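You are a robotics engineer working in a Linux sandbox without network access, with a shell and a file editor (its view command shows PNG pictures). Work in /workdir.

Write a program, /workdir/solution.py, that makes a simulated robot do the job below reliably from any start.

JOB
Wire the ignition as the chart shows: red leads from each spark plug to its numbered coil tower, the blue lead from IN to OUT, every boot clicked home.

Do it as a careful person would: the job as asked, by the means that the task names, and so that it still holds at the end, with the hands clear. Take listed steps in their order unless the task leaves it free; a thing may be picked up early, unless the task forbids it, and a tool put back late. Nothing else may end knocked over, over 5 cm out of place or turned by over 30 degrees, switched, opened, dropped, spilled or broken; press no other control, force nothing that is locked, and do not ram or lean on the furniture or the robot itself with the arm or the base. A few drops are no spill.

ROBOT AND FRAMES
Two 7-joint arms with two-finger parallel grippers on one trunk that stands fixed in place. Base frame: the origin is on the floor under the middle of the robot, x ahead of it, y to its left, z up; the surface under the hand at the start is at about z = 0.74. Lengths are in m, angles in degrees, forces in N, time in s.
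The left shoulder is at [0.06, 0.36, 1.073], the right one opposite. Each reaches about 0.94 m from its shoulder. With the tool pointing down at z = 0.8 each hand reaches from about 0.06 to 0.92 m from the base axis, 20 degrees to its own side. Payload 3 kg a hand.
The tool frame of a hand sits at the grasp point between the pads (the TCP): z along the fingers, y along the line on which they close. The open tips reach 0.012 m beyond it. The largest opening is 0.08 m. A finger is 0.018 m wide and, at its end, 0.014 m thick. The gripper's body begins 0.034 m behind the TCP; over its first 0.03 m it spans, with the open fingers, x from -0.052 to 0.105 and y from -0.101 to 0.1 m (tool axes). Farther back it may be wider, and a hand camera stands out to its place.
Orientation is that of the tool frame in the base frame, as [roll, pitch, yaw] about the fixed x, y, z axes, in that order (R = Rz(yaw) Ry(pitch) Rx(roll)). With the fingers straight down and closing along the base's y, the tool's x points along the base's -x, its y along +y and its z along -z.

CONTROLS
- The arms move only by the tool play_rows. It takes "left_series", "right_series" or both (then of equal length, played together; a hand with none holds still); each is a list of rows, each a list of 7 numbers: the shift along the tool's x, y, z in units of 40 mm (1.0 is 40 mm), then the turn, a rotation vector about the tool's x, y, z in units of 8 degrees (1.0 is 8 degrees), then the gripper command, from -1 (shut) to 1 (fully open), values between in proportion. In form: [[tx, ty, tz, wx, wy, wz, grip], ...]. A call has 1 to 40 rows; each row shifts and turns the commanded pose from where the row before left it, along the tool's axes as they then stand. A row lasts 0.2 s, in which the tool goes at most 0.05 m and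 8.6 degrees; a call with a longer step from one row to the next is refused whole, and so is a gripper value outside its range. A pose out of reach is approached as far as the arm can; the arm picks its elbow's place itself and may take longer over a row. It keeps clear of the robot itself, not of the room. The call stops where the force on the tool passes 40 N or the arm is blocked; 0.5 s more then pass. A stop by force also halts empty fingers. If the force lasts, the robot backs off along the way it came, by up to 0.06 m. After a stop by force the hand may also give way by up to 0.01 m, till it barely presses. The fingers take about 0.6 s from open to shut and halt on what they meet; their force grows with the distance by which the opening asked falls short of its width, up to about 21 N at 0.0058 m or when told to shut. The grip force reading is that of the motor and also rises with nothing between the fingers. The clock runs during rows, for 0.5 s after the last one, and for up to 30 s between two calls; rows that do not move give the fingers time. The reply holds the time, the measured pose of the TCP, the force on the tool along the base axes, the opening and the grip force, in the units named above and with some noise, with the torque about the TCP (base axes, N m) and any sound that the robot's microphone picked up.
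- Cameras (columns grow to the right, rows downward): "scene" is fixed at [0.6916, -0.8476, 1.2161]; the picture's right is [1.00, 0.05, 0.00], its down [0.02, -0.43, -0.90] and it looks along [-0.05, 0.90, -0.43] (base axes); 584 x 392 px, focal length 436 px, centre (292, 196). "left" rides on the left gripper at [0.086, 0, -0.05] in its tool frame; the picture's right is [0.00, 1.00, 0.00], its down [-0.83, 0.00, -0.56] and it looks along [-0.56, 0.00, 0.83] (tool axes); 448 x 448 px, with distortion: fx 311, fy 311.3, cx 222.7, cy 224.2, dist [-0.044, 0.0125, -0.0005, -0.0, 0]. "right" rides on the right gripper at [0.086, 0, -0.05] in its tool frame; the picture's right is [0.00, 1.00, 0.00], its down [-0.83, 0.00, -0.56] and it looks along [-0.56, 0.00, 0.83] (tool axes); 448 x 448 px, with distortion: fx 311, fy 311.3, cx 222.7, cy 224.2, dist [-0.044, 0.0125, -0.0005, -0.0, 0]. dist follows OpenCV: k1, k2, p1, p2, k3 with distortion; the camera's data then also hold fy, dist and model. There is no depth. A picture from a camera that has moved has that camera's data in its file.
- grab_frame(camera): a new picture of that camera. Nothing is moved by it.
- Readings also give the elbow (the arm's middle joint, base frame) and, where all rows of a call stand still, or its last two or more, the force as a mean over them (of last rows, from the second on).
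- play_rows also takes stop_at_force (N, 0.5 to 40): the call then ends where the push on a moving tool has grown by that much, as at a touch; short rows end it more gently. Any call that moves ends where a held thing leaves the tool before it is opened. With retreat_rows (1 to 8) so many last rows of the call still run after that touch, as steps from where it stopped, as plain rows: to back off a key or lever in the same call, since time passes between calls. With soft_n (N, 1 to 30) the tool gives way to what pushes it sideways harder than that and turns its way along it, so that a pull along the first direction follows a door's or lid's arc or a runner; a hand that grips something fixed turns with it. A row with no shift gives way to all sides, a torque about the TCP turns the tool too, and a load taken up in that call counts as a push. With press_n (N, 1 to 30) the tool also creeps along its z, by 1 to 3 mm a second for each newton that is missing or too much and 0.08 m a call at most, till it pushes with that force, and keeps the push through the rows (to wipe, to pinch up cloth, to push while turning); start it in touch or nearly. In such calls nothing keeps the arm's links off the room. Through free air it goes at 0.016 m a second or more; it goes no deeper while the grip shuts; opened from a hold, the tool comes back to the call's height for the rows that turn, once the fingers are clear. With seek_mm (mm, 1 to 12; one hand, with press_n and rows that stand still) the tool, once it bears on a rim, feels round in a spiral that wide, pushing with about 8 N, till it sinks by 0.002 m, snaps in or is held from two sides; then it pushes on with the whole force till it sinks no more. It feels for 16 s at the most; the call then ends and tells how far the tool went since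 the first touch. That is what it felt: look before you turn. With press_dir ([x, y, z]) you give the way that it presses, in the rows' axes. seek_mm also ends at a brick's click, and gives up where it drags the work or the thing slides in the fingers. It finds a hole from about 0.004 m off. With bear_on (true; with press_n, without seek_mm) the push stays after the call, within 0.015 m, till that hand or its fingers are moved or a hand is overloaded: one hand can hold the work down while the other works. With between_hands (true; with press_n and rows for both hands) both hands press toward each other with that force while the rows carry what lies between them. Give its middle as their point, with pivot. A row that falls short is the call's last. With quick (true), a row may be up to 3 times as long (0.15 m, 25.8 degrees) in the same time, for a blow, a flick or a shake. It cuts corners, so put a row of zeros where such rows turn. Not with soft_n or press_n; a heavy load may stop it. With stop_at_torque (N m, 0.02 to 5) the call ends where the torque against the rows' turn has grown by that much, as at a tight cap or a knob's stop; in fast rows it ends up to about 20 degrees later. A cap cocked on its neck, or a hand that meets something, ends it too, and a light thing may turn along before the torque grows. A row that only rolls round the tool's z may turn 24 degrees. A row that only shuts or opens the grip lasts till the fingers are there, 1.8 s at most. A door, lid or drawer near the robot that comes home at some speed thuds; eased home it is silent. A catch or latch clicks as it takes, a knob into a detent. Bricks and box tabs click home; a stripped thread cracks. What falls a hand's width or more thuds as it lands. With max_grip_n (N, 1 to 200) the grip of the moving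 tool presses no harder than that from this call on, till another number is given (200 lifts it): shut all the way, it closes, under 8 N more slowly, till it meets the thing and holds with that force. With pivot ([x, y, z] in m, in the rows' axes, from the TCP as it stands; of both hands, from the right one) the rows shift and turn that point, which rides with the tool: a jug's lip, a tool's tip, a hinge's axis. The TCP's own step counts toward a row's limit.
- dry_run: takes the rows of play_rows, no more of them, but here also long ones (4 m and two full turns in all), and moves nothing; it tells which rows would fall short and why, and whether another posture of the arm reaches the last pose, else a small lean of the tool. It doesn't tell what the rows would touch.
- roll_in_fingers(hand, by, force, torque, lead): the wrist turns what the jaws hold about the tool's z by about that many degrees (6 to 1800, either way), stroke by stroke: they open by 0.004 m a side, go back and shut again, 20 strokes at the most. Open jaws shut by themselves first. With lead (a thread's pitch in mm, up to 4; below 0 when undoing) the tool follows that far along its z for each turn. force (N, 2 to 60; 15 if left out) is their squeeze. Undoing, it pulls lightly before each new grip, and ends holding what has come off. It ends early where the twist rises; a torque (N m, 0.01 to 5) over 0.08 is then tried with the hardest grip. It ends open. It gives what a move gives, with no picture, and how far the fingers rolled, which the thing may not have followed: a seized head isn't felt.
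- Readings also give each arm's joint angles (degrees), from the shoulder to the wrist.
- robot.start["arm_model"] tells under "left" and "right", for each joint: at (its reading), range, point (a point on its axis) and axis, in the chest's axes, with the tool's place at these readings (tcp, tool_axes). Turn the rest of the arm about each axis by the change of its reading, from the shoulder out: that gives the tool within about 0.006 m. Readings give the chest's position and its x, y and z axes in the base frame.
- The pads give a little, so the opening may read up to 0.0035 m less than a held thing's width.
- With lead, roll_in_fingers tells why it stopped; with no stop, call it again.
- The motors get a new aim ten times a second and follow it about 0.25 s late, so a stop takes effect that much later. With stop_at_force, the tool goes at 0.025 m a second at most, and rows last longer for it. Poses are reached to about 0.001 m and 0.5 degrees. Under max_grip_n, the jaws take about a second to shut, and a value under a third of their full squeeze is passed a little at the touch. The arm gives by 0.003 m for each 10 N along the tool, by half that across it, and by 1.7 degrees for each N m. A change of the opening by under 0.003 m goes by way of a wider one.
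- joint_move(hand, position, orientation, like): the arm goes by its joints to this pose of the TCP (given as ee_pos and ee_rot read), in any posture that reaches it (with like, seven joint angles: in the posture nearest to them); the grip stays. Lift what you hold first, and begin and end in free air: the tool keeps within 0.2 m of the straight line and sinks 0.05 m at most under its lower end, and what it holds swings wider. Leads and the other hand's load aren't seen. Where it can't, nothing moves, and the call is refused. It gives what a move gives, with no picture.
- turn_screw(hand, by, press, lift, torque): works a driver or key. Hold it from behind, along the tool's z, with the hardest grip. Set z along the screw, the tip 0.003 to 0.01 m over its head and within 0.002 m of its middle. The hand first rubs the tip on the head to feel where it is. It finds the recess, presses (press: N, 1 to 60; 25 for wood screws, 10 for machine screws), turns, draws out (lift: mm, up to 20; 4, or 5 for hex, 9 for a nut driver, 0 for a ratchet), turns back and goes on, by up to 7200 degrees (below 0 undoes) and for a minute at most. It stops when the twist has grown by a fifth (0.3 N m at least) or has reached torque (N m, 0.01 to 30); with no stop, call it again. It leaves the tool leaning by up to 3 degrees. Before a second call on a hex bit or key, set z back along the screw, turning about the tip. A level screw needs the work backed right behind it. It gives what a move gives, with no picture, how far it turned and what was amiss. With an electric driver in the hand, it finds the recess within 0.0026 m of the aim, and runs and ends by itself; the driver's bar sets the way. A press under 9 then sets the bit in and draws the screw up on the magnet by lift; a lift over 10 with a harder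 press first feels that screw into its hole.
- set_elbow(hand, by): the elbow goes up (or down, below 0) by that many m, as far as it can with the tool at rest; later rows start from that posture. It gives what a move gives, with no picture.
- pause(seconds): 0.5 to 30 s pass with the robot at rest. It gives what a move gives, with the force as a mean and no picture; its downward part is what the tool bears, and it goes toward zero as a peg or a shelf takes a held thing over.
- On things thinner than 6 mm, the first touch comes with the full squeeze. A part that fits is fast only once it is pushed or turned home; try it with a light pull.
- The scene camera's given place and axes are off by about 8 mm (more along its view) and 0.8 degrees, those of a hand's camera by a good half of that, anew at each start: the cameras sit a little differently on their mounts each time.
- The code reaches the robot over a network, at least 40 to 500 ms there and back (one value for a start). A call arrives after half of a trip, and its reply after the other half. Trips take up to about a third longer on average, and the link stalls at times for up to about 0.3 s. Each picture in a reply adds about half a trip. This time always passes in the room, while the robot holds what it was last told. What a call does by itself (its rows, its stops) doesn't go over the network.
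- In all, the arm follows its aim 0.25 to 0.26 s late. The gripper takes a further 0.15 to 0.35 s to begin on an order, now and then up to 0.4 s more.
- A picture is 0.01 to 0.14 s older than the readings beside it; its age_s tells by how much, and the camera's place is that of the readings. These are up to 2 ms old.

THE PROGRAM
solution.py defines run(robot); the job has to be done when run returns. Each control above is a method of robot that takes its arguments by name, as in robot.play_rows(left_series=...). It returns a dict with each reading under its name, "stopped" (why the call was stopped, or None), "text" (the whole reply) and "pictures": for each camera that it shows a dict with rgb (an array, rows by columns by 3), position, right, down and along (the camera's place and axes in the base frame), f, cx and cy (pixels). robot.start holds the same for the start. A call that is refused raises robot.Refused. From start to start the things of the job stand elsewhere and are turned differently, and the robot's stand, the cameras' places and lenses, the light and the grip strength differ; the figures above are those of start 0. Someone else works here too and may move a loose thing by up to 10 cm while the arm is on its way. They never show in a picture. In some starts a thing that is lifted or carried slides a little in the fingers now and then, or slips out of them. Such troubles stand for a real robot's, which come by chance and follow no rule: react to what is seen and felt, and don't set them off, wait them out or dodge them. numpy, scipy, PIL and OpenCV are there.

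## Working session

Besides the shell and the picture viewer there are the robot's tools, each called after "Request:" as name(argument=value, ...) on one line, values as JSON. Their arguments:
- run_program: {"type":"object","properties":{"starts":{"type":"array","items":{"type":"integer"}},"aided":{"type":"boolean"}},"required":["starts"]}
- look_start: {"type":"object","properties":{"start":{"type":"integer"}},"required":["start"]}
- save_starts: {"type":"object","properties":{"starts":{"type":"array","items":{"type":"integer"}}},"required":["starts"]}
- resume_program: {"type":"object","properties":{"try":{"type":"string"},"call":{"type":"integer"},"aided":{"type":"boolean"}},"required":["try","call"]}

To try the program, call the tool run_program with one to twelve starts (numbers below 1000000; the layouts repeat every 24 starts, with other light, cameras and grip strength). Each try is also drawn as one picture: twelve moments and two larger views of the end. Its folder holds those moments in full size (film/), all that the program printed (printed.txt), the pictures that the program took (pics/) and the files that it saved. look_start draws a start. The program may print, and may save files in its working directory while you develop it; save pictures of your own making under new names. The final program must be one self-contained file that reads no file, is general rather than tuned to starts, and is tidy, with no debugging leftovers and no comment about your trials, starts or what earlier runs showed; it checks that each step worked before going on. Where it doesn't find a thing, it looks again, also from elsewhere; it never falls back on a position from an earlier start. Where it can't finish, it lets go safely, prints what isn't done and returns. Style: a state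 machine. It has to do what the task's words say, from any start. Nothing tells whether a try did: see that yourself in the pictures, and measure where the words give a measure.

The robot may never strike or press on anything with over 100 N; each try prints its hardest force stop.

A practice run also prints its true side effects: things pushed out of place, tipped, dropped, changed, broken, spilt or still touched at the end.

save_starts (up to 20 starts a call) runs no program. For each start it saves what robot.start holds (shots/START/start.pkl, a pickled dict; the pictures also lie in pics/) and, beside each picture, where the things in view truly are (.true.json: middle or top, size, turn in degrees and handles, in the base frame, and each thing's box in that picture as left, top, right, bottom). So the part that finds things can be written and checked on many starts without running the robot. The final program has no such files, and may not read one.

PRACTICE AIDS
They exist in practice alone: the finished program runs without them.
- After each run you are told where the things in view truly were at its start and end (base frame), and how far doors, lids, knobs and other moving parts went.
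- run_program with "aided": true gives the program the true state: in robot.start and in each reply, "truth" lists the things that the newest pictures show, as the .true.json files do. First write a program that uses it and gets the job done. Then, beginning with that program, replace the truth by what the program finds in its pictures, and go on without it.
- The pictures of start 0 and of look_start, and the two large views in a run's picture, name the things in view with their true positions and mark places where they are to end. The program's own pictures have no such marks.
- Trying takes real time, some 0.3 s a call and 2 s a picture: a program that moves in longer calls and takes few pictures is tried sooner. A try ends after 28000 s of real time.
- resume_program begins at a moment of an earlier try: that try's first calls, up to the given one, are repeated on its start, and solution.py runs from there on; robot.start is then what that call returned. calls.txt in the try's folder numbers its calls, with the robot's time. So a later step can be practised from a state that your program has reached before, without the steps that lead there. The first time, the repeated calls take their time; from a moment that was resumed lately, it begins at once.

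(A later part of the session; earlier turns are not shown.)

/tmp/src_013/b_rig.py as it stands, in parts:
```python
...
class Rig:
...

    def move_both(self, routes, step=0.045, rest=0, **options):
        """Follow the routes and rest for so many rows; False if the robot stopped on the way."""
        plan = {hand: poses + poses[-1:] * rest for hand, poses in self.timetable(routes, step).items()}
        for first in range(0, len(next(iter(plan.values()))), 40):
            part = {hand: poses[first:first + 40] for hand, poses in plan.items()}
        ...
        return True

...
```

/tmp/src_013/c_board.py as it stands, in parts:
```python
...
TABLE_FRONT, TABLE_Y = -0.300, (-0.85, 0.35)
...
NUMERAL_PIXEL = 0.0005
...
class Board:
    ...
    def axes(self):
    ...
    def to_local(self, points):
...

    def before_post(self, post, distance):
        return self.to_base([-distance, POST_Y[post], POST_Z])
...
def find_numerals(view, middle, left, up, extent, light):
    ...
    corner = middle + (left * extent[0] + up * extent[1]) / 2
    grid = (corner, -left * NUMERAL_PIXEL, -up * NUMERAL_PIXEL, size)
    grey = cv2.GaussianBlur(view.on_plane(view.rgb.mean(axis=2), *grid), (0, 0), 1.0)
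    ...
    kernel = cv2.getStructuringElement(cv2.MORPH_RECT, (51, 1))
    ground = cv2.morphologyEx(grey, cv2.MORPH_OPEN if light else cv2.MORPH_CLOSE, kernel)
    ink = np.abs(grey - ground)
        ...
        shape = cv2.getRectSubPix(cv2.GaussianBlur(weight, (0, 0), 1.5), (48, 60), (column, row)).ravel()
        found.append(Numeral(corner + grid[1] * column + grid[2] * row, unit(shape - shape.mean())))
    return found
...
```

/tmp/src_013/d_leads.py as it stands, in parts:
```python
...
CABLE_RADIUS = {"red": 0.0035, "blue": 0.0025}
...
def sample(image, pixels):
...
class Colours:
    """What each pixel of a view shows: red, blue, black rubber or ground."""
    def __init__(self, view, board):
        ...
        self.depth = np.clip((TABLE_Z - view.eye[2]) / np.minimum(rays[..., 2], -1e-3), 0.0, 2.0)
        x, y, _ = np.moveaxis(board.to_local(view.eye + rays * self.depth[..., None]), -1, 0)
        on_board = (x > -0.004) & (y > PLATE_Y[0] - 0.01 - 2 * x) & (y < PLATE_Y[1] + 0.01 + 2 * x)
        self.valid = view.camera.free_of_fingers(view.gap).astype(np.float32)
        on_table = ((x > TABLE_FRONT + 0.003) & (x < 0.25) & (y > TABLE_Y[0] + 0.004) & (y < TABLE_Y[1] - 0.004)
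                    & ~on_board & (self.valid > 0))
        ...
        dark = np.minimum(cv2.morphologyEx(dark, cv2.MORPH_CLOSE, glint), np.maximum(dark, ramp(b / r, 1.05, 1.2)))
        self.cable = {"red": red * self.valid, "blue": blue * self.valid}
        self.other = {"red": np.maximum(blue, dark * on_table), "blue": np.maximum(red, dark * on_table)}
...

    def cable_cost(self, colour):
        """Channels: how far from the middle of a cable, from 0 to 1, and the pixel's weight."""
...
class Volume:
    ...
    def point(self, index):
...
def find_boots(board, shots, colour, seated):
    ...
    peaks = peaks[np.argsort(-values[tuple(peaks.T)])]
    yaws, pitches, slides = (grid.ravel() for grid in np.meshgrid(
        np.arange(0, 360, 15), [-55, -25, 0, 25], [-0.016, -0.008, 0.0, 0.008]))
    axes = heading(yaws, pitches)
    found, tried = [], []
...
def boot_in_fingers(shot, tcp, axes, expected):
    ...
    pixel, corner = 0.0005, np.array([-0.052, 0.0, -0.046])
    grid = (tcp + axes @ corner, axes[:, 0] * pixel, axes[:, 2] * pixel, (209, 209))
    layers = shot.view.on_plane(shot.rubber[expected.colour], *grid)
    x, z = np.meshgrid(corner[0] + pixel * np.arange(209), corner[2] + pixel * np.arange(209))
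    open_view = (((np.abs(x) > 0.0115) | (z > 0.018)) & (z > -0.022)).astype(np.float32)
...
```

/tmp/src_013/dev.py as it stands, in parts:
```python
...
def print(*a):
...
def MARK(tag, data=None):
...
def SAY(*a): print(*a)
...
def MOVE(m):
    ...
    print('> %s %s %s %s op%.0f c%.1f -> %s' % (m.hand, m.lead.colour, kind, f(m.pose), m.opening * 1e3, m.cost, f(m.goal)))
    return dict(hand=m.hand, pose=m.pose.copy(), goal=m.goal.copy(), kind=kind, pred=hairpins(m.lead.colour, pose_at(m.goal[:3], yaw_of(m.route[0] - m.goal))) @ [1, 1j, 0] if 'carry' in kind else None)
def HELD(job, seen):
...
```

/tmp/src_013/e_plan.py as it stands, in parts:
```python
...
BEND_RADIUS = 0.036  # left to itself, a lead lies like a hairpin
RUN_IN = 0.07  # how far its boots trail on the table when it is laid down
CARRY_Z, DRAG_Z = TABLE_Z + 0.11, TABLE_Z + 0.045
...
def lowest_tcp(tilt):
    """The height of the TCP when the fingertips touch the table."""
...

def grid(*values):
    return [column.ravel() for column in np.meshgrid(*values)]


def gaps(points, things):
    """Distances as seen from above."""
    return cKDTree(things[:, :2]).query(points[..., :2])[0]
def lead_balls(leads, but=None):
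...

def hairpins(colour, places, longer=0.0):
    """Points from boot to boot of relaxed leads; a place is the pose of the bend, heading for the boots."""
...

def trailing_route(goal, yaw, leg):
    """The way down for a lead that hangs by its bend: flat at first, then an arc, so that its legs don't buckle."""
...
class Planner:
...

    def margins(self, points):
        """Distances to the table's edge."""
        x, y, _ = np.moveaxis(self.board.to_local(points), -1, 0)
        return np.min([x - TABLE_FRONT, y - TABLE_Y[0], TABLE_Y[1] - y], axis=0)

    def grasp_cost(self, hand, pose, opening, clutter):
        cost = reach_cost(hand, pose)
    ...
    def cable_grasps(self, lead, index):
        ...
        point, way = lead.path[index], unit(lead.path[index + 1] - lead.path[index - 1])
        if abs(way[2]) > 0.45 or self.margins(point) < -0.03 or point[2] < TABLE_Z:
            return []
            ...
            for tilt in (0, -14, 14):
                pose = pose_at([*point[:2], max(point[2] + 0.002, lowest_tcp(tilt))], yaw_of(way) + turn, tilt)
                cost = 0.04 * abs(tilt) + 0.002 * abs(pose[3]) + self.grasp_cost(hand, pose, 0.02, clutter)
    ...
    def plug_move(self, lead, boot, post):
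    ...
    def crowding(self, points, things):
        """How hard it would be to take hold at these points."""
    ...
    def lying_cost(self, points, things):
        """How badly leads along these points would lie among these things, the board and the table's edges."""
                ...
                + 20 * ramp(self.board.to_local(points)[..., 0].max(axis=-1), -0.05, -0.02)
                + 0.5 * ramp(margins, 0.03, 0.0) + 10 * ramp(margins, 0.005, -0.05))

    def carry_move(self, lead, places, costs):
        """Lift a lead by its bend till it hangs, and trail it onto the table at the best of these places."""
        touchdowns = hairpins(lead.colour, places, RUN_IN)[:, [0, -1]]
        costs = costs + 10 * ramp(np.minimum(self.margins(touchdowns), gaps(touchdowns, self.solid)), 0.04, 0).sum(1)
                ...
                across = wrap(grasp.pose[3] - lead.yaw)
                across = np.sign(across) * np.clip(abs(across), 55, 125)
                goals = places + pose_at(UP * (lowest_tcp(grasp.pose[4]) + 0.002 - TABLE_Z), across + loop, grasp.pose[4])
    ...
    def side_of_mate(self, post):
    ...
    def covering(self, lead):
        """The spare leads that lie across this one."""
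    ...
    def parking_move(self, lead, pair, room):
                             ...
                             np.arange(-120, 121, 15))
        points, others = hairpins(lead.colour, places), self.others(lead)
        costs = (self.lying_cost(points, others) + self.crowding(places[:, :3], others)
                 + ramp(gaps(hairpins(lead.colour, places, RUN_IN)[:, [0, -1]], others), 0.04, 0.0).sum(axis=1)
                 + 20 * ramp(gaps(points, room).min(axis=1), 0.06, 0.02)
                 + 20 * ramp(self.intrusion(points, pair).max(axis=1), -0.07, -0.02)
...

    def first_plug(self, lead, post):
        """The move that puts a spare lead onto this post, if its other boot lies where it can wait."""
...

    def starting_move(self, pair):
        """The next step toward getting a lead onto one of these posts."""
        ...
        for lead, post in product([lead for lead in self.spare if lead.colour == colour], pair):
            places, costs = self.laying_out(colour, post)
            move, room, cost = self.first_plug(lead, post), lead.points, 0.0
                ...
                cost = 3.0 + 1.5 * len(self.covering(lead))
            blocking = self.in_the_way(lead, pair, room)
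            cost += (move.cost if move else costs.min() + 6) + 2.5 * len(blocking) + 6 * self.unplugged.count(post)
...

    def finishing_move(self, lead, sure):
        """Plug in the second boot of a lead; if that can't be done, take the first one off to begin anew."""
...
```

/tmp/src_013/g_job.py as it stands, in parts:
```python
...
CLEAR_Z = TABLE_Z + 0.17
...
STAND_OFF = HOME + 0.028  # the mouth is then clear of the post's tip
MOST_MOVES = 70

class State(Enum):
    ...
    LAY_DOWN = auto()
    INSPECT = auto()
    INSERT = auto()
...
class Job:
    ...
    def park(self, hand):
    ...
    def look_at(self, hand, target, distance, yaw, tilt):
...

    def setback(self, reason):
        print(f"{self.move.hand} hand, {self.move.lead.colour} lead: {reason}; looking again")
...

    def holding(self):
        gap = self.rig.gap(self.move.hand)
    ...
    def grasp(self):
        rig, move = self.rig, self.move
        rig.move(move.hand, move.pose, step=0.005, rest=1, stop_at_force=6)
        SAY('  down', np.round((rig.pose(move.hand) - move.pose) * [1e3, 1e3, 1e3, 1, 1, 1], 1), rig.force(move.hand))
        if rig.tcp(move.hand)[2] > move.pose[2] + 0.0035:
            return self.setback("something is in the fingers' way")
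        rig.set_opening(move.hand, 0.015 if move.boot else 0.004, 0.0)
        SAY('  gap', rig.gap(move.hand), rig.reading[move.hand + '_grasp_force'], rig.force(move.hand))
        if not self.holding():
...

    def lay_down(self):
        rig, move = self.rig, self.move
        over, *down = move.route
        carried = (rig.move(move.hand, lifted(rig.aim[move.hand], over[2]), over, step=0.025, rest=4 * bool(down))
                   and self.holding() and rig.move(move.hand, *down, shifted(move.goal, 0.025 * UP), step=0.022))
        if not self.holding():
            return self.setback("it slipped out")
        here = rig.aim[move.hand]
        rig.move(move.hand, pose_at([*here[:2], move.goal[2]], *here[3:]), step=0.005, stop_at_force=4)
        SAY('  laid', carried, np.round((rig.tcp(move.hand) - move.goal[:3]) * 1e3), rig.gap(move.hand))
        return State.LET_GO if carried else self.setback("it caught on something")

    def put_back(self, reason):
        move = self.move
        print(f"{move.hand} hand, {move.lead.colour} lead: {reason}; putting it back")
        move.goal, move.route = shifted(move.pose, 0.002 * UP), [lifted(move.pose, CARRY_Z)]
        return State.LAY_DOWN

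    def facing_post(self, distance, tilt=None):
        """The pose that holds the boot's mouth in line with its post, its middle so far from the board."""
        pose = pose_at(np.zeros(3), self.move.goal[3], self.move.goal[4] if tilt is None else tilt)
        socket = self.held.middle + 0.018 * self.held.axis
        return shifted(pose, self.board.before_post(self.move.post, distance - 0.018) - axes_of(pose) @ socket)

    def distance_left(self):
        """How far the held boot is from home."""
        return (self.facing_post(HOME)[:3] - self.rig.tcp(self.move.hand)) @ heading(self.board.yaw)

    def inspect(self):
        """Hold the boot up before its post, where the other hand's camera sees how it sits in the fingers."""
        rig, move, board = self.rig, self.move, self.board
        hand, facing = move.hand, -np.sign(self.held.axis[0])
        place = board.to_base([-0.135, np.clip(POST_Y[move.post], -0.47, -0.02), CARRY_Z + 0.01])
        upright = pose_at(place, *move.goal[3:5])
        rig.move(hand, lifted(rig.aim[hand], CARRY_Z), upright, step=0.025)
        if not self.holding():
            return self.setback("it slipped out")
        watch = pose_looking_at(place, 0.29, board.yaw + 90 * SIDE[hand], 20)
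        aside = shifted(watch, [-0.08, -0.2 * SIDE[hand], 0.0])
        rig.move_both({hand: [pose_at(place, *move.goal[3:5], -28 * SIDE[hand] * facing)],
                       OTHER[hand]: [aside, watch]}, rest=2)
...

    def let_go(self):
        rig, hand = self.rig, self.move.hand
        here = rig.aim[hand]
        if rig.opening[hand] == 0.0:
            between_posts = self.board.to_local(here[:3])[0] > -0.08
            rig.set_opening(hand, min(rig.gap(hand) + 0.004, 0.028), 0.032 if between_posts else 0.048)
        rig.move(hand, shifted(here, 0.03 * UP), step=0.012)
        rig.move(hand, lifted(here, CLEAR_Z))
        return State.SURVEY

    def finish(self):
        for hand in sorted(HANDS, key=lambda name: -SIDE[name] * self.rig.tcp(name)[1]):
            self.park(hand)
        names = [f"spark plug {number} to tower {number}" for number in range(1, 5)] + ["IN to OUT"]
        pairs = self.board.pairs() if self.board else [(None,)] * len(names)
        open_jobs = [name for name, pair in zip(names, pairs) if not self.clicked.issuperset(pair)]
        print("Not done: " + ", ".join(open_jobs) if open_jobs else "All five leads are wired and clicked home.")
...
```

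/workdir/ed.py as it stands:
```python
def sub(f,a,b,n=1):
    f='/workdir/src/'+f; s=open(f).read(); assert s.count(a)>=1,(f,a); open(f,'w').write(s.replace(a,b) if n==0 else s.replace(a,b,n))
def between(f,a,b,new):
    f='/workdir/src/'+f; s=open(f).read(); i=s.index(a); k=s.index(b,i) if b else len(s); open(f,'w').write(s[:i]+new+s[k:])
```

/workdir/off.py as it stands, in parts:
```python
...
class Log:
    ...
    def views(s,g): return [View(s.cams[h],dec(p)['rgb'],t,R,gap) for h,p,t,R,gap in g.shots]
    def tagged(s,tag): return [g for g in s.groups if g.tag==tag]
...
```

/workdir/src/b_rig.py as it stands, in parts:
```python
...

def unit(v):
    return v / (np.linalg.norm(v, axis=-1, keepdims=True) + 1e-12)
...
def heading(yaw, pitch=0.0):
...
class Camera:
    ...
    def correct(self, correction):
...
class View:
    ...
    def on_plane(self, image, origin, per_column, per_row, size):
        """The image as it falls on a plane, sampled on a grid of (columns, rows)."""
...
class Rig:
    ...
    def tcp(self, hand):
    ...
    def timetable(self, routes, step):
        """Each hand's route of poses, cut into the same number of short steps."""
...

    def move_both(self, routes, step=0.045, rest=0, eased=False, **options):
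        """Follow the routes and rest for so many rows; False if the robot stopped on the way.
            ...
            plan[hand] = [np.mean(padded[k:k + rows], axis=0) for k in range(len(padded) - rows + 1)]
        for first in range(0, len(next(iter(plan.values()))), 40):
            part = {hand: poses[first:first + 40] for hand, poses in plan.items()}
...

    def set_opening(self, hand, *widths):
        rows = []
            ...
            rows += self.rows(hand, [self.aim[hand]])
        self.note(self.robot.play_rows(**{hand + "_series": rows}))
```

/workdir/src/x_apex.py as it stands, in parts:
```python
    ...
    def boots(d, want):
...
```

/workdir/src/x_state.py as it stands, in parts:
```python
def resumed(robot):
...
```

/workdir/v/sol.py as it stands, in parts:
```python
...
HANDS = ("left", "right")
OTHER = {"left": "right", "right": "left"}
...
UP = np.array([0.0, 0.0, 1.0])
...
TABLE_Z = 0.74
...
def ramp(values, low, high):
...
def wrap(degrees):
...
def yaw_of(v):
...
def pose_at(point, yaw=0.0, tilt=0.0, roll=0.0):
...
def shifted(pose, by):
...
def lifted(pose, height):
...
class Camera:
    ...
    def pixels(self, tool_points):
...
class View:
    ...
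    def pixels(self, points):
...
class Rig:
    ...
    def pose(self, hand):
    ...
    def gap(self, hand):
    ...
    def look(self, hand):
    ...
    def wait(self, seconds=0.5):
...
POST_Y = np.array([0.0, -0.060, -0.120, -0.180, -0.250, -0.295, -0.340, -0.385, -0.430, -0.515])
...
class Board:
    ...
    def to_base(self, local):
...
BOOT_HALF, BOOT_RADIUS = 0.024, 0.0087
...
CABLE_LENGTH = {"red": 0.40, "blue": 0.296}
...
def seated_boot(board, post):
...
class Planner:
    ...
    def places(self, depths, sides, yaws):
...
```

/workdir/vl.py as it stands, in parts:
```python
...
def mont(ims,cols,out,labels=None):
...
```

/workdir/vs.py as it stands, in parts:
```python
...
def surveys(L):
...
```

View /workdir/v/a.png

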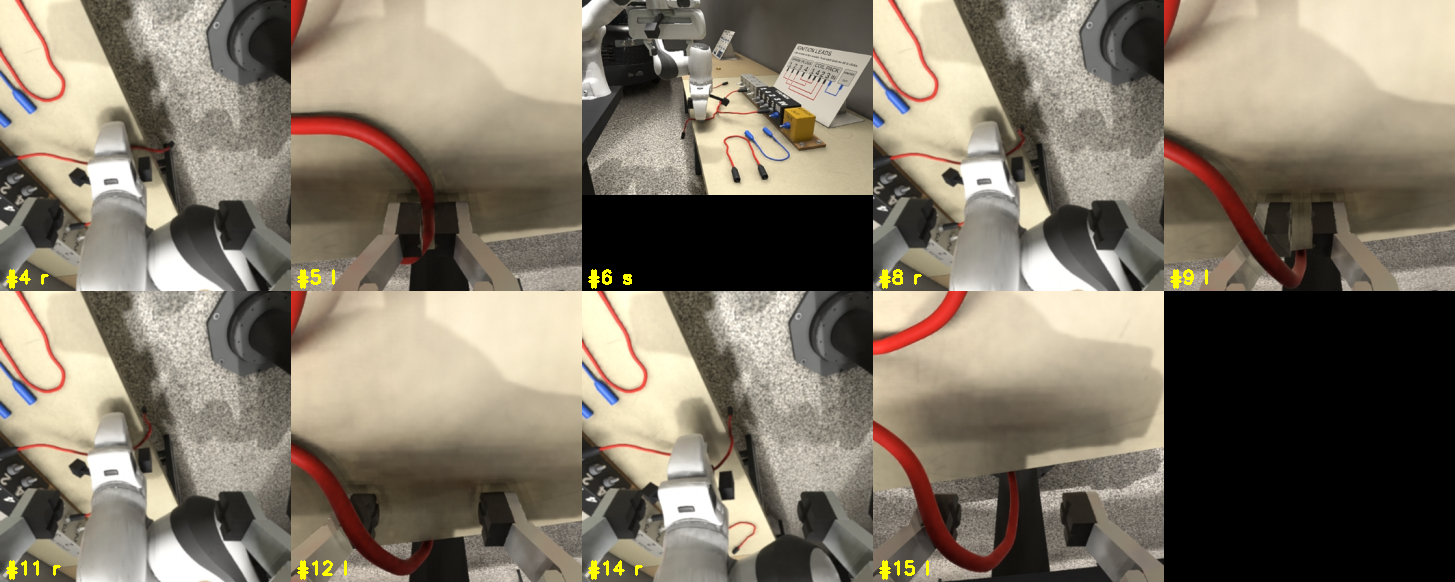

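```bash
cd /workdir && python - <<'E'
from ed import *
# rig
between('b_rig.py','    def move_both','        for first in range','''    def move_both(self, routes, step=0.045, rest=0, **options):
        """Follow the routes and rest for so many rows; False if the robot stopped on the way."""
        plan = {hand: poses + poses[-1:] * rest for hand, poses in self.timetable(routes, step).items()}
''')
sub('b_rig.py','def set_opening(self, hand, *widths):','def set_opening(self, hand, *widths, **options):')
sub('b_rig.py','play_rows(**{hand + "_series": rows}))','play_rows(**{hand + "_series": rows}, **options))')
sub('b_rig.py','''def unit(v):''','''def grid(*values):
    """All combinations of the values, as one flat array for each."""
    return [column.ravel() for column in np.meshgrid(*values)]


def unit(v):''')
between('e_plan.py','def grid(','def gaps','')
# board
sub('c_board.py','''    grid = (corner, -left''','''    plane = (corner, -left''')
sub('c_board.py','*grid)','*plane)',0)
sub('c_board.py','corner + grid[1] * column + grid[2] * row','corner - (left * column + up * row) * NUMERAL_PIXEL')
sub('c_board.py','''    def before_post''','''    def margins(self, points):
        """Distances to the table's edge."""
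        x, y, _ = np.moveaxis(self.to_local(points), -1, 0)
        return np.min([x - TABLE_FRONT, y - TABLE_Y[0], TABLE_Y[1] - y], axis=0)

    def before_post''')
between('e_plan.py','    def margins','    def grasp_cost','')
sub('e_plan.py','self.margins(','self.board.margins(',0)
# leads
between('d_leads.py','    yaws, pitches, slides = (grid','    axes = heading(yaws, pitches)','''    yaws, pitches, slides = grid(np.arange(0, 360, 15), [-55, -25, 0, 25], [-0.016, -0.008, 0.0, 0.008])
''')
between('d_leads.py','    grid = (tcp + axes','    x, z = np.meshgrid','''    layers = shot.view.on_plane(shot.rubber[expected.colour], tcp + axes @ corner, axes[:, 0] * pixel,
                                axes[:, 2] * pixel, (209, 209))
''')
sub('d_leads.py','''        x, y, _ = np.moveaxis(board.to_local(view.eye + rays * self.depth[..., None]), -1, 0)
''','''        self.places = view.eye + rays * self.depth[..., None]
        x, y, _ = np.moveaxis(board.to_local(self.places), -1, 0)
''')
between('d_leads.py','        on_table = ((x >','        ground =','''        self.margins = board.margins(self.places)
        on_table = (self.margins > 0.003) & (x < 0.25) & ~on_board & (self.valid > 0)
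''')
sub('d_leads.py','''        self.cable = {"red": red''','''        self.coloured = np.maximum(red, blue) > 0.6
        self.cable = {"red": red''')
sub('d_leads.py','''    def cable_cost(self''','''    def overhang(self, colour, point):
        """The length of cable that is seen beyond the table's edge near a point."""
        near = np.linalg.norm(self.places - point, axis=-1) < 0.28
        area = (self.depth[near & (self.margins < 0) & (self.cable[colour] > 0.6)] ** 2).sum()
        return area / self.view.camera.lens[0, 0] ** 2 / (2 * CABLE_RADIUS[colour])

    def lead_on_fingers(self):
        fingers = cv2.erode(1 - self.valid, np.ones((31, 31), np.uint8))
        return (fingers * self.coloured).sum() > 150

    def cable_cost(self''')
E
cat > t_hook.py <<'E'
from off import *
def n(s): return int((cv2.erode(1 - s.valid, np.ones((31, 31), np.uint8))*s.coloured).sum())
A=Log('013_start11'); L=Log('018_start11')
for h in HANDS: L.cams[h].correct(A.cams[h].correction)
ims=[]
for v in L.views(L.groups[0]):
    s=Colours(v,A.board); print(v.gap,n(s),s.overhang('red',np.array([.565,-.094,.75])),s.overhang('blue',np.array([.565,-.094,.75])))
    im=v.rgb.copy(); m=cv2.erode(1 - s.valid, np.ones((31, 31), np.uint8))>0; im[m,1]+=80; ims.append(cv2.resize(np.clip(im,0,255).astype(np.uint8),None,fx=.5,fy=.5))
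mont(ims[1::2],4,'v/a.png')
for run in sorted(glob.glob('runs/013*')):
    L=Log(run); out=[]; ov=[]
    for g in L.tagged('survey')[::2]+L.tagged('hover')+L.tagged('inspect'):
        for v in L.views(g):
            s=Colours(v,L.board); out.append((n(s),g.tag,g.call))
            if g.tag!='inspect': ov.append((round(max(s.overhang(c,np.array([.56,v.tcp[1],.74])) for c in ('red','blue'))*1e3),g.tag,g.call))
    print(run,sorted(out)[::-1][:4],sorted(ov)[::-1][:4])
E
python t_hook.py
```

```text
0.0801 0 0.038931236394587516 0.0
0.0055 254 0.0 0.0
0.0801 0 0.022708197561733548 0.0
0.0094 2603 0.012675620370622394 0.0
0.0801 0 0.033087214695093424 0.0
0.048 2572 0.057431574781913616 0.0
0.0801 0 0.035139879644748476 0.0
0.0481 2756 0.29659589196457337 0.0
runs/013_start0 [(358, 'hover', 395), (358, 'hover', 200), (200, 'hover', 319), (101, 'survey', 348)] [(119, 'survey', 20), (117, 'survey', 20), (89, 'survey', 20), (78, 'survey', 20)]
runs/013_start11 [(3727, 'survey', 133), (407, 'hover', 371), (308, 'hover', 402), (169, 'survey', 429)] [(41, 'survey', 133), (0, 'survey', 453), (0, 'survey', 453), (0, 'survey', 453)]
runs/013_start13 [(752, 'hover', 437), (416, 'hover', 580), (338, 'hover', 547), (302, 'hover', 247)] [(85, 'survey', 130), (85, 'survey', 20), (84, 'survey', 284), (84, 'survey', 231)]
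runs/013_start15 [(804, 'hover', 292), (422, 'hover', 175), (114, 'hover', 120), (68, 'survey', 74)] [(0, 'survey', 418), (0, 'survey', 418), (0, 'survey', 418), (0, 'survey', 418)]
runs/013_start19 [(549, 'hover', 318), (380, 'hover', 429), (123, 'hover', 374), (110, 'hover', 460)] [(225, 'survey', 247), (224, 'survey', 133), (216, 'survey', 20), (214, 'survey', 192)]
runs/013_start3 [(734, 'hover', 242), (499, 'hover', 408), (419, 'hover', 496), (347, 'hover', 521)] [(49, 'survey', 417), (47, 'survey', 417), (36, 'survey', 417), (24, 'survey', 417)]
runs/013_start5 [(356, 'hover', 428), (164, 'hover', 177), (98, 'hover', 458), (75, 'survey', 472)] [(262, 'survey', 20), (181, 'survey', 20), (134, 'hover', 35), (129, 'survey', 20)]
runs/013_start8 [(366, 'hover', 520), (335, 'hover', 470), (313, 'hover', 35), (298, 'hover', 545)] [(128, 'survey', 454), (94, 'survey', 454), (90, 'survey', 454), (85, 'survey', 504)]
```

View /workdir/v/a.png

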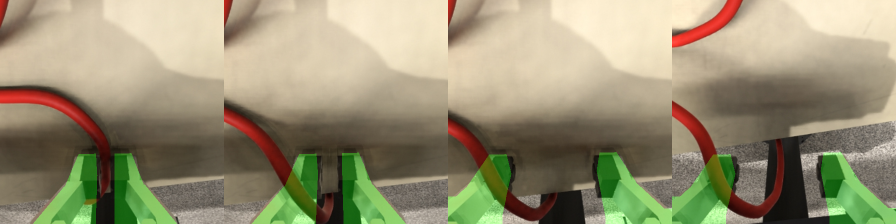

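```bash
cd /workdir && cat > t_hook2.py <<'E'
from off import *
ims=[]
for run,tag,call in (('013_start0','survey',20),('013_start19','survey',247),('013_start5','survey',20),('013_start8','survey',454),('013_start13','survey',130),('013_start15','hover',292),('013_start13','hover',437),('013_start3','hover',242)):
    L=Log(run); g=next(g for g in L.tagged(tag) if g.call==call); S=[Colours(v,L.board) for v in L.views(g)]
    f=lambda s,c:s.overhang(c,np.array([.56,s.view.tcp[1],.74]))
    s,c=max(product(S,('red','blue')),key=lambda a:f(*a)); im=s.view.rgb.copy(); print(run,c,f(s,c))
    m=(s.margins<0)&(s.cable[c]>0.6) if tag=='survey' else cv2.erode(1 - s.valid, np.ones((31, 31), np.uint8))*s.coloured>0
    im[m]=(0,255,0); ims.append(cv2.resize(np.clip(im,0,255).astype(np.uint8),None,fx=.6,fy=.6,interpolation=cv2.INTER_AREA))
mont(ims,4,'v/a.png')
E
python t_hook2.py
```

```text
013_start0 red 0.11879731943943675
013_start19 red 0.2245356920084954
013_start5 red 0.2617900680915181
013_start8 red 0.12788219619424246
013_start13 red 0.0853629129830223
013_start15 red 0.0
013_start13 red 0.0
013_start3 red 0.0
```

View /workdir/v/a.png

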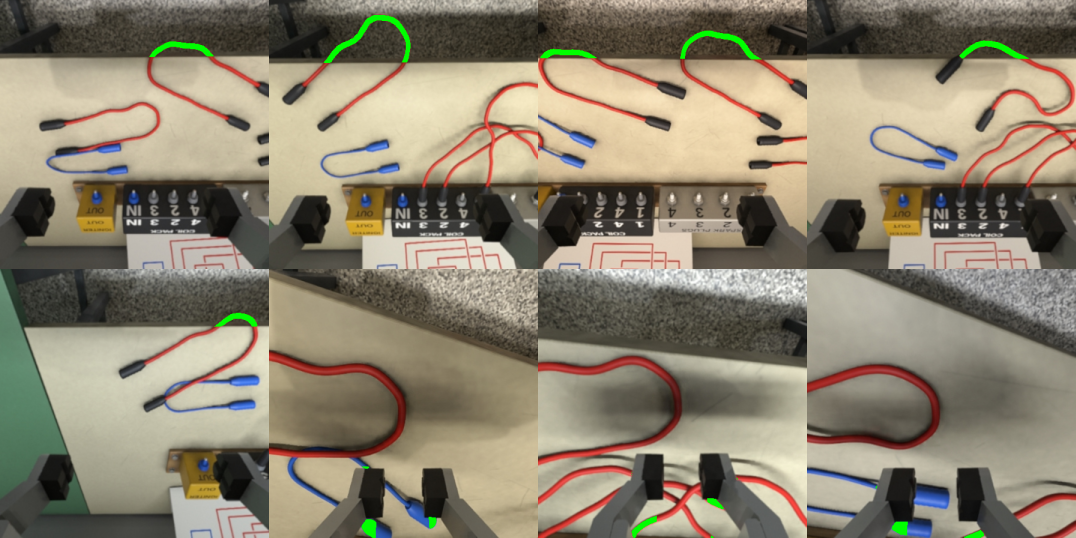

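```bash
cd /workdir && python - <<'E'
from ed import *
between('d_leads.py','    def overhang','    def cable_cost','''    def overhang(self, colour):
        """The places beyond the table's edge where cable is seen, and the length of cable at each."""
        seen = (self.margins < 0) & (self.cable[colour] > 0.6)
        return self.places[seen], (self.depth[seen] / self.view.camera.lens[0, 0]) ** 2 / (2 * CABLE_RADIUS[colour])

    def lead_on_fingers(self):
        """Whether a cable passes between the camera and one of its hand's fingers."""
        z = np.linspace(-0.028, 0.008, 25)
        y = self.view.gap / 2 + np.interp(z, [-0.028, -0.008, 0.008], [0.021, 0.010, 0.008])
        ridges = np.array([np.column_stack([0.008 + 0 * z, side * y, z]) for side in (-1, 1)])
        return sample(self.coloured, self.view.camera.pixels(ridges)).sum() > 2.0

''')
sub('d_leads.py','self.coloured = np.maximum(red, blue) > 0.6','self.coloured = ramp(np.maximum(red, blue), 0.5, 0.8)')
E
cat > t_hook.py <<'E'
from off import *
def ridges(s):
    z = np.linspace(-0.028, 0.008, 25)
    y = s.view.gap / 2 + np.interp(z, [-0.028, -0.008, 0.008], [0.021, 0.010, 0.008])
    return s.view.camera.pixels(np.array([np.column_stack([0.008 + 0 * z, side * y, z]) for side in (-1, 1)]))
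def n(s): return round(float(sample(s.coloured,ridges(s)).sum()),1)
A=Log('013_start11'); L=Log('018_start11')
for h in HANDS: L.cams[h].correct(A.cams[h].correction)
ims=[]
def show(s):
    im=s.view.rgb.astype(np.uint8).copy(); cv2.polylines(im,list(ridges(s).astype(np.int32)),False,(0,255,0),2); ims.append(cv2.resize(im[224:],None,fx=.5,fy=.5,interpolation=cv2.INTER_AREA))
for v in L.views(L.groups[0])[1::2]:
    s=Colours(v,A.board); print(v.gap,n(s)); show(s)
for run in sorted(glob.glob('runs/013*')):
    L=Log(run); out=[]; ov=[]
    for g in L.tagged('survey')[::4]+L.tagged('hover'):
        for v in L.views(g):
            s=Colours(v,L.board); out.append((n(s),g.tag,g.call))
    show(s); print(run,sorted(out)[::-1][:3])
mont(ims,6,'v/a.png')
E
python t_hook.py
```

```text
0.0055 0.0
0.0094 4.9
0.048 6.9
0.0481 7.0
runs/013_start0 [(0.0, 'survey', 467), (0.0, 'survey', 467), (0.0, 'survey', 467)]
runs/013_start11 [(7.5, 'survey', 133), (0.0, 'survey', 429), (0.0, 'survey', 429)]
runs/013_start13 [(0.0, 'survey', 564), (0.0, 'survey', 564), (0.0, 'survey', 564)]
runs/013_start15 [(0.0, 'survey', 361), (0.0, 'survey', 361), (0.0, 'survey', 361)]
runs/013_start19 [(0.0, 'survey', 475), (0.0, 'survey', 475), (0.0, 'survey', 475)]
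runs/013_start3 [(0.0, 'survey', 480), (0.0, 'survey', 480), (0.0, 'survey', 480)]
runs/013_start5 [(0.0, 'survey', 472), (0.0, 'survey', 472), (0.0, 'survey', 472)]
runs/013_start8 [(0.0, 'survey', 701), (0.0, 'survey', 701), (0.0, 'survey', 701)]
```

```bash
cd /workdir && python - <<'E'
from ed import *
between('e_plan.py','def hairpins(','def trailing_route','''def hairpin(colour):
    """A relaxed lead from boot to boot, as distances ahead of its bend and to the left."""
    along = np.linspace(-1, 1, 41) * (CABLE_LENGTH[colour] / 2 + BOOT_HALF)
    arc = np.clip(along / BEND_RADIUS, -np.pi / 2, np.pi / 2)
    ahead = np.abs(along) + BEND_RADIUS * (1 - np.cos(arc) - np.abs(arc))
    return np.column_stack([ahead, (BEND_RADIUS + 0.06 * ahead) * np.sin(arc)])


def resting_shape(lead):
    """How a lead will lie when it is laid down: it keeps most of its curl, unless it is only spread out."""
    own = (lead.points - lead.bend) @ heading(lead.yaw + np.array([0, 90])).T
    own = own if own[0, 1] < own[-1, 1] else own[::-1]
    along = np.cumsum([0.0, *np.linalg.norm(np.diff(own, axis=0), axis=1)])
    own = np.column_stack([np.interp(np.linspace(0, along[-1], 41), along, column) for column in own.T])
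    curl = own - hairpin(lead.colour)
    kept = (0.4 + 0.5 * ramp(curl.std(), 0.008, 0.016)) * ramp(np.linalg.norm(own[0] - own[-1]), 0.26, 0.18)
    return hairpin(lead.colour) + curl * kept * all(end.score for end in lead.ends)


def laid(shape, places):
    """The shape's points at each place, which is a pose of the bend that heads for the boots."""
    yaws = places[..., None, 3]
    return places[..., None, :3] + shape[:, :1] * heading(yaws) + shape[:, 1:] * heading(yaws + 90)


''')
sub('e_plan.py','+ 0.5 * ramp(margins, 0.03, 0.0) + 10 * ramp(margins, 0.005, -0.05))','+ 3 * ramp(margins, 0.04, 0.01) + 10 * ramp(margins, 0.01, -0.05))')
sub('e_plan.py','touchdowns = hairpins(lead.colour, places, RUN_IN)[:, [0, -1]]','touchdowns = laid(resting_shape(lead)[[0, -1]] + [RUN_IN, 0], places)')
sub('e_plan.py','np.clip(abs(across), 55, 125)','np.clip(abs(across), 45, 135)')
between('e_plan.py','        points, others = hairpins','                 + 20 * ramp(gaps(points, room)','''        shape, others = resting_shape(lead), self.others(lead)
        points, touchdowns = laid(shape, places), laid(shape[[0, -1]] + [RUN_IN, 0], places)
        costs = (self.lying_cost(points, others) + self.crowding(places[:, :3], others)
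                 + ramp(gaps(touchdowns, others), 0.04, 0.0).sum(axis=1)
''')
between('e_plan.py','    def first_plug','    def starting_move','''    def waiting_cost(self, middles, yaws, post):
        """How badly boots would lie so while the lead's other boot goes onto this post; under 1 will do."""
        side, length = self.side_of_mate(post), CABLE_LENGTH[seated_boot(self.board, post).colour]
        spans = side * (self.board.to_local(middles)[..., 1] - POST_Y[post]) / length
        return np.max([np.abs(spans - 0.5) / 0.16, np.abs(wrap(side * (yaws - self.board.yaw) - 72)) / 62,
                       np.abs(self.board.margins(middles) - 0.072) / 0.058, 2 - gaps(middles, self.wiring) / 0.03], 0)

    def first_plug(self, lead, post):
        """The move that puts a spare lead onto this post, if its other boot lies where it can wait."""
        waiting, boot = sorted(lead.ends, key=lambda end: self.board.to_local(end.middle)[0])
        laid_out = (45 < self.side_of_mate(post) * wrap(lead.yaw - self.board.yaw) < 115
                    and self.waiting_cost(waiting.middle, waiting.yaw, post) < 1 + 0.25 * ramp(len(self.tried), 3, 8))
        return self.plug_move(lead, boot, post) if laid_out and waiting.score and not self.covering(lead) else None

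    def laying_out(self, lead, post):
        """The places for a lead that goes onto this post first, and how bad each is."""
        side = self.side_of_mate(post)
        depths, slides, yaws = np.arange(0.03, 0.125, 0.005), np.arange(-0.06, 0.065, 0.015), np.arange(60, 101, 5)
        places = self.places(depths, POST_Y[post] + side * slides, side * yaws)
        points = laid(resting_shape(lead)[::int(side)], places)
        first, waiting = points[:, 0], points[:, -1]
        return places, (self.lying_cost(points, self.wiring) + np.abs(grid(depths, slides, yaws)[2] - 80) / 40
                        + 3 * self.waiting_cost(waiting, yaw_of(waiting - points[:, -3]), post) ** 2
                        + 2 * ramp(gaps(first, self.solid), 0.125, 0.10))

''')
between('e_plan.py','            places, costs = self.laying_out','            blocking = self.in_the_way','''            places, costs = self.laying_out(lead, post)
            shape, move, room = resting_shape(lead), self.first_plug(lead, post), lead.points
            cost = 8 * ramp((shape - hairpin(colour)).std(), 0.024, 0.016)  # curled leads go first, while there is room
            if not move:
                move, room = self.carry_move(lead, places, costs), laid(shape * [1.25, 1], places[np.argmin(costs)])
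                cost += 3.0 + 1.5 * len(self.covering(lead))
''')
sub('dev.py','hairpins(m.lead.colour, pose_at','laid(resting_shape(m.lead), pose_at')
# job
sub('g_job.py','MOST_MOVES = 70','BOOT_GRIP, CABLE_GRIP = 200, 4  # held lightly, a cable can roll between the pads as it is laid down\nMOST_MOVES = 70')
sub('g_job.py','    INSPECT = auto()','    CHECK_EDGE = auto()\n    INSPECT = auto()')
between('g_job.py','    def setback','    def holding','''    def report(self, trouble):
        print(f"{self.move.hand} hand, {self.move.lead.colour} lead: {trouble}")

    def setback(self, reason):
        self.report(reason + "; looking again")
        return State.LET_GO

''')
sub('g_job.py','''        rig.move(move.hand, move.pose, step=0.005, rest=1, stop_at_force=6)
''','''        free = rig.move(move.hand, move.pose, step=0.005, rest=1, stop_at_force=6)
''')
sub('g_job.py','''        rig.set_opening(move.hand, 0.015 if move.boot else 0.004, 0.0)
''','''        if not free or rig.tcp(move.hand)[2] < lowest_tcp(move.pose[4]) + 0.0005:
            rig.move(move.hand, shifted(rig.aim[move.hand], 0.0008 * UP))  # the fingertips must not bear on the table
        rig.set_opening(move.hand, 0.015 if move.boot else 0.004, 0.0, max_grip_n=BOOT_GRIP if move.boot else CABLE_GRIP)
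''')
sub('e_plan.py','max(point[2] + 0.002, lowest_tcp(tilt))]','max(point[2] + 0.002, lowest_tcp(tilt) + 0.0005)]')
between('g_job.py','    def lay_down','    def facing_post','''    def lay_down(self):
        rig, move = self.rig, self.move
        over, *down = move.route
        carried = (rig.move(move.hand, lifted(rig.aim[move.hand], over[2]), over, step=0.025, rest=4 * bool(down))
                   and rig.move(move.hand, *down, shifted(move.goal, 0.025 * UP), step=0.012))
        here = rig.aim[move.hand]
        rig.move(move.hand, pose_at([*here[:2], move.goal[2]], *here[3:]), step=0.005, stop_at_force=4)
        SAY('  laid', carried, np.round((rig.tcp(move.hand) - move.goal[:3]) * 1e3), rig.gap(move.hand))
        if not (carried and self.holding()):
            return self.setback("it is no longer gripped" if carried else "it caught on something")
        return State.LET_GO if move.boot else State.CHECK_EDGE

    def check_edge(self):
        """Before a cable is let go near the table's front, the other hand looks whether a leg hangs over."""
        move, board = self.move, self.board
        x, y, _ = board.to_local(move.goal[:3])
        if x > TABLE_FRONT + 0.11 or self.misses >= 3:
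            return State.LET_GO
        MARK('edge')
        view = self.look_at(OTHER[move.hand], board.to_base([TABLE_FRONT, y, TABLE_Z]), 0.5, -75, 14)
        self.park(OTHER[move.hand])
        places, lengths = Colours(view, board).overhang(move.lead.colour)
        others = lead_balls([lead for lead in self.leads if lead is not move.lead])
        own = (gaps(places, others) > 0.025) & (gaps(places, move.goal[None]) < 0.28)
        SAY('  overhang', round(lengths[own].sum() * 1e3), round(lengths.sum() * 1e3))
        return self.lay_again("it hangs over the edge") if lengths[own].sum() > 0.008 else State.LET_GO

    def lay_again(self, reason):
        self.report(reason + "; laying it down again")
        move = self.move
        self.misses += 1
        inward = heading(self.board.yaw) * np.clip(TABLE_FRONT + 0.12 - self.board.to_local(move.goal[:3])[0], 0, 0.02)
        move.goal, move.route = shifted(move.goal, inward), [shifted(pose, inward) for pose in move.route]
        return State.LAY_DOWN

    def put_back(self, reason):
        self.report(reason + "; putting it back")
        move = self.move
        move.goal, move.route = shifted(move.pose, 0.002 * UP), [lifted(move.pose, CARRY_Z)]
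        return State.LAY_DOWN

''')
between('g_job.py','    def let_go','    def finish','''    def let_go(self):
        """Open and draw back; a cable that stays hooked on a finger is shut in and laid down again."""
        rig, hand = self.rig, self.move.hand
        here, shut = rig.aim[hand], rig.opening[hand] == 0.0
        if shut:
            between_posts = self.board.to_local(here[:3])[0] > -0.08
            rig.set_opening(hand, min(rig.gap(hand) + 0.004, 0.028), 0.032 if between_posts else 0.048)
        MARK('letgo')
        for height, step in ((here[2] + 0.035, 0.012), (CLEAR_Z, 0.045)):
            rig.move(hand, lifted(rig.aim[hand], height), step=step)
            if shut and not self.move.boot and self.misses < 5 and Colours(rig.look(hand), self.board).lead_on_fingers():
                rig.set_opening(hand, 0.0)
                return self.lay_again("it hangs on a finger")
        return State.SURVEY

''')
E
cat > t_curl.py <<'E'
from vs import *
for run in sorted(glob.glob('runs/013*')+glob.glob('runs/011*')):
    L=Log(run); S=surveys(L)
    print(run[5:],[[round((resting_shape(l)-hairpin(l.colour)).std()*1e3) for l in s.leads if len(l.loose)==2] for s in S[:(15 if '013' in run else 1):2]])
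E
python t_curl.py; python t_plan.py 013_start8 0 2 6 10 13-15 19 21 013_start11 3 7 11 013_start0 0 013_start5 0 013_start19 0
```

```text
011_start11 [[2, 2, 2, 3, 2]]
011_start13 [[2, 2, 1, 2, 3]]
011_start15 [[2, 2, 1, 38, 1]]
011_start19 [[2, 2, 2, 2, 1]]
011_start2 [[2, 2, 2, 2, 1]]
011_start4 [[13, 2, 2, 6, 1]]
011_start6 [[2, 2, 2, 2, 19]]
011_start8 [[2, 2, 2, 22, 2]]
013_start0 [[1, 2, 2, 2, 2], [1, 2, 2, 1], [3, 2, 2, 1], [2, 2, 1], [2, 2, 1], [2, 1], [2, 2], [2]]
013_start11 [[2, 2, 3, 2, 1], [3, 3, 2, 1], [3, 2, 1], [2, 2], [1, 2], [2], [1], []]
013_start13 [[2, 2, 2, 1, 3], [2, 2, 1, 3], [3, 1, 3, 3], [2, 3, 1, 3], [1, 3, 3], [1, 3, 3], [1, 3], [3, 39]]
013_start15 [[2, 1, 2, 0, 1], [1, 1, 0, 1], [2, 36, 1, 0], [36, 1, 1], [1, 1], [2, 2], [2], []]
013_start19 [[2, 2, 2, 2, 1], [2, 2, 2, 1], [2, 2, 1], [2, 1, 2], [2, 2], [2, 2], [1], [2]]
013_start3 [[2, 2, 2, 2, 2], [3, 33, 2, 2, 2], [34, 2, 2, 2], [33, 2, 2], [1, 2, 2], [2, 2], [2, 2], [2, 2]]
013_start5 [[2, 2, 2, 2, 2], [2, 2, 2, 2], [2, 2, 1, 2], [2, 1, 2], [0, 2], [32, 2], [2], [1]]
013_start8 [[2, 2, 2, 22, 2], [2, 3, 2, 17, 2], [2, 3, 16, 4], [2, 3, 16, 4], [2, 3, 17, 4], [3, 16, 4], [17, 4], [19, 4]]
8:0 2.4s > right red drag (0.618 -0.203 0.752 y68 t0) op20 c4.5 -> (0.618 -0.323 0.754 y68 t0)
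8:2 2.3s > right red carry-85 (0.698 -0.072 0.752 y-29 t0) op20 c0.4 -> (0.610 0.136 0.754 y1 t0)
8:6 1.0s > left red carry-80 (0.582 0.344 0.752 y-49 t0) op20 c3.6 -> (0.600 0.196 0.754 y-171 t0)
8:10 0.9s > left red carry85 (0.690 0.367 0.752 y13 t0) op20 c3.9 -> (0.590 0.036 0.754 y-183 t0)
8:13 0.3s > right red carry-80 (0.608 -0.558 0.762 y-9 t0) op20 c10.4 -> (0.620 0.091 0.754 y206 t0)
8:14 0.8s > right red carry-80 (0.543 0.050 0.752 y68 t0) op20 c5.8 -> (0.580 0.046 0.754 y43 t0)
8:15 1.1s > right red carry-75 (0.571 0.077 0.752 y36 t0) op20 c7.9 -> (0.570 0.031 0.754 y44 t0)
8:19 0.3s > left red drag (0.544 0.104 0.760 y-36 t0) op20 c11.9 -> (0.657 0.218 0.754 y-36 t0)
8:21 0.6s > right blue carry-80 (0.670 -0.312 0.752 y-31 t0) op20 c0.5 -> (0.605 -0.174 0.754 y184 t0)
11:3 1.7s > left red carry-80 (0.732 0.270 0.752 y11 t0) op20 c3.8 -> (0.595 0.131 0.754 y14 t0)
11:7 0.6s > right red carry90 (0.656 -0.249 0.752 y-9 t0) op20 c4.8 -> (0.609 -0.074 0.754 y176 t0)
11:11 0.6s > right blue carry-80 (0.760 -0.405 0.752 y4 t0) op20 c0.6 -> (0.614 -0.224 0.754 y189 t0)
0:0 2.8s > right red carry-75 (0.637 -0.175 0.752 y7 t0) op20 c3.0 -> (0.624 -0.324 0.754 y9 t0)
5:0 2.9s > right red carry0 (0.508 0.092 0.752 y-24 t0) op20 c1.0 -> (0.565 -0.474 0.754 y-87 t0)
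19:0 1.9s > right red PLUG7 (0.693 0.034 0.756 y64 t23) op36 c0.7 -> (0.796 -0.129 0.795 y-0 t23)
```

View /workdir/v/a.png

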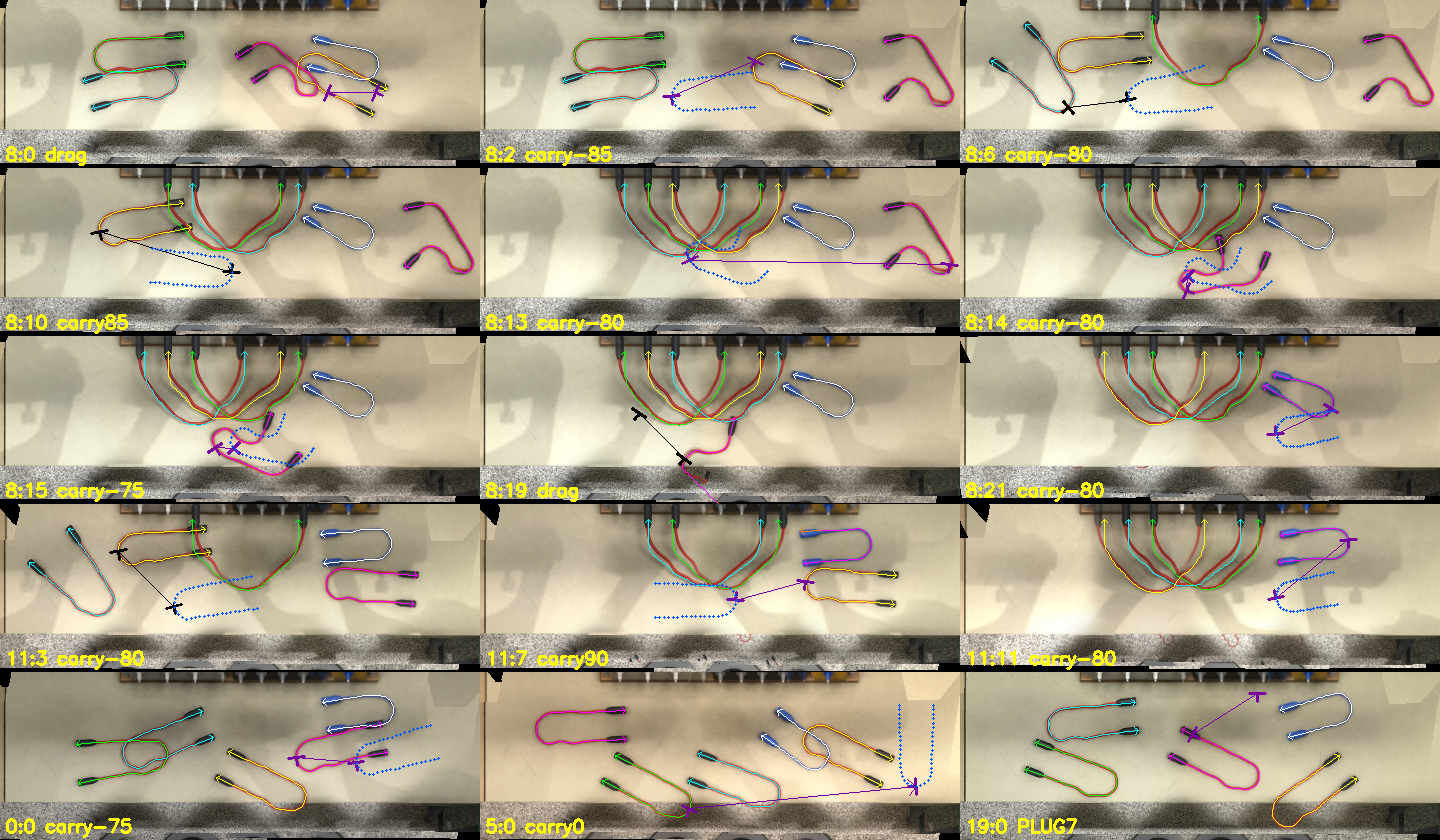

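```bash
cd /workdir && python - <<'E'
from ed import *
sub('e_plan.py','own = own if own[0, 1] < own[-1, 1] else own[::-1]','own = own if own[len(own) // 2 - 4, 1] < own[len(own) // 2 + 4, 1] else own[::-1]')
E
python t_curl.py | grep -E "start(15|3|13|5) "; cat > src/x_edge.py <<'E'

def run(robot):
    job, state = resumed(robot), State.CHECK_EDGE
    while state is not State.PLAN:
        state = getattr(job, state.name.lower())()
    _bi.print('\n'.join(_lines))
E
python build.py x_state.py x_edge.py
```

```text
011_start13 [[2, 2, 1, 2, 3]]
011_start15 [[2, 2, 1, 17, 1]]
013_start13 [[2, 2, 2, 1, 3], [2, 2, 1, 3], [3, 1, 3, 3], [2, 3, 1, 3], [1, 3, 3], [1, 3, 3], [1, 3], [3, 30]]
013_start15 [[2, 1, 2, 0, 1], [1, 1, 0, 1], [2, 20, 1, 0], [20, 1, 1], [1, 1], [2, 2], [2], []]
013_start3 [[2, 2, 2, 2, 2], [3, 23, 2, 2, 2], [23, 2, 2, 2], [23, 2, 2], [1, 2, 2], [2, 2], [2, 2], [2, 2]]
013_start5 [[2, 2, 2, 2, 2], [2, 2, 2, 2], [2, 2, 1, 2], [2, 1, 2], [0, 2], [26, 2], [2], [1]]
1667 lines
```

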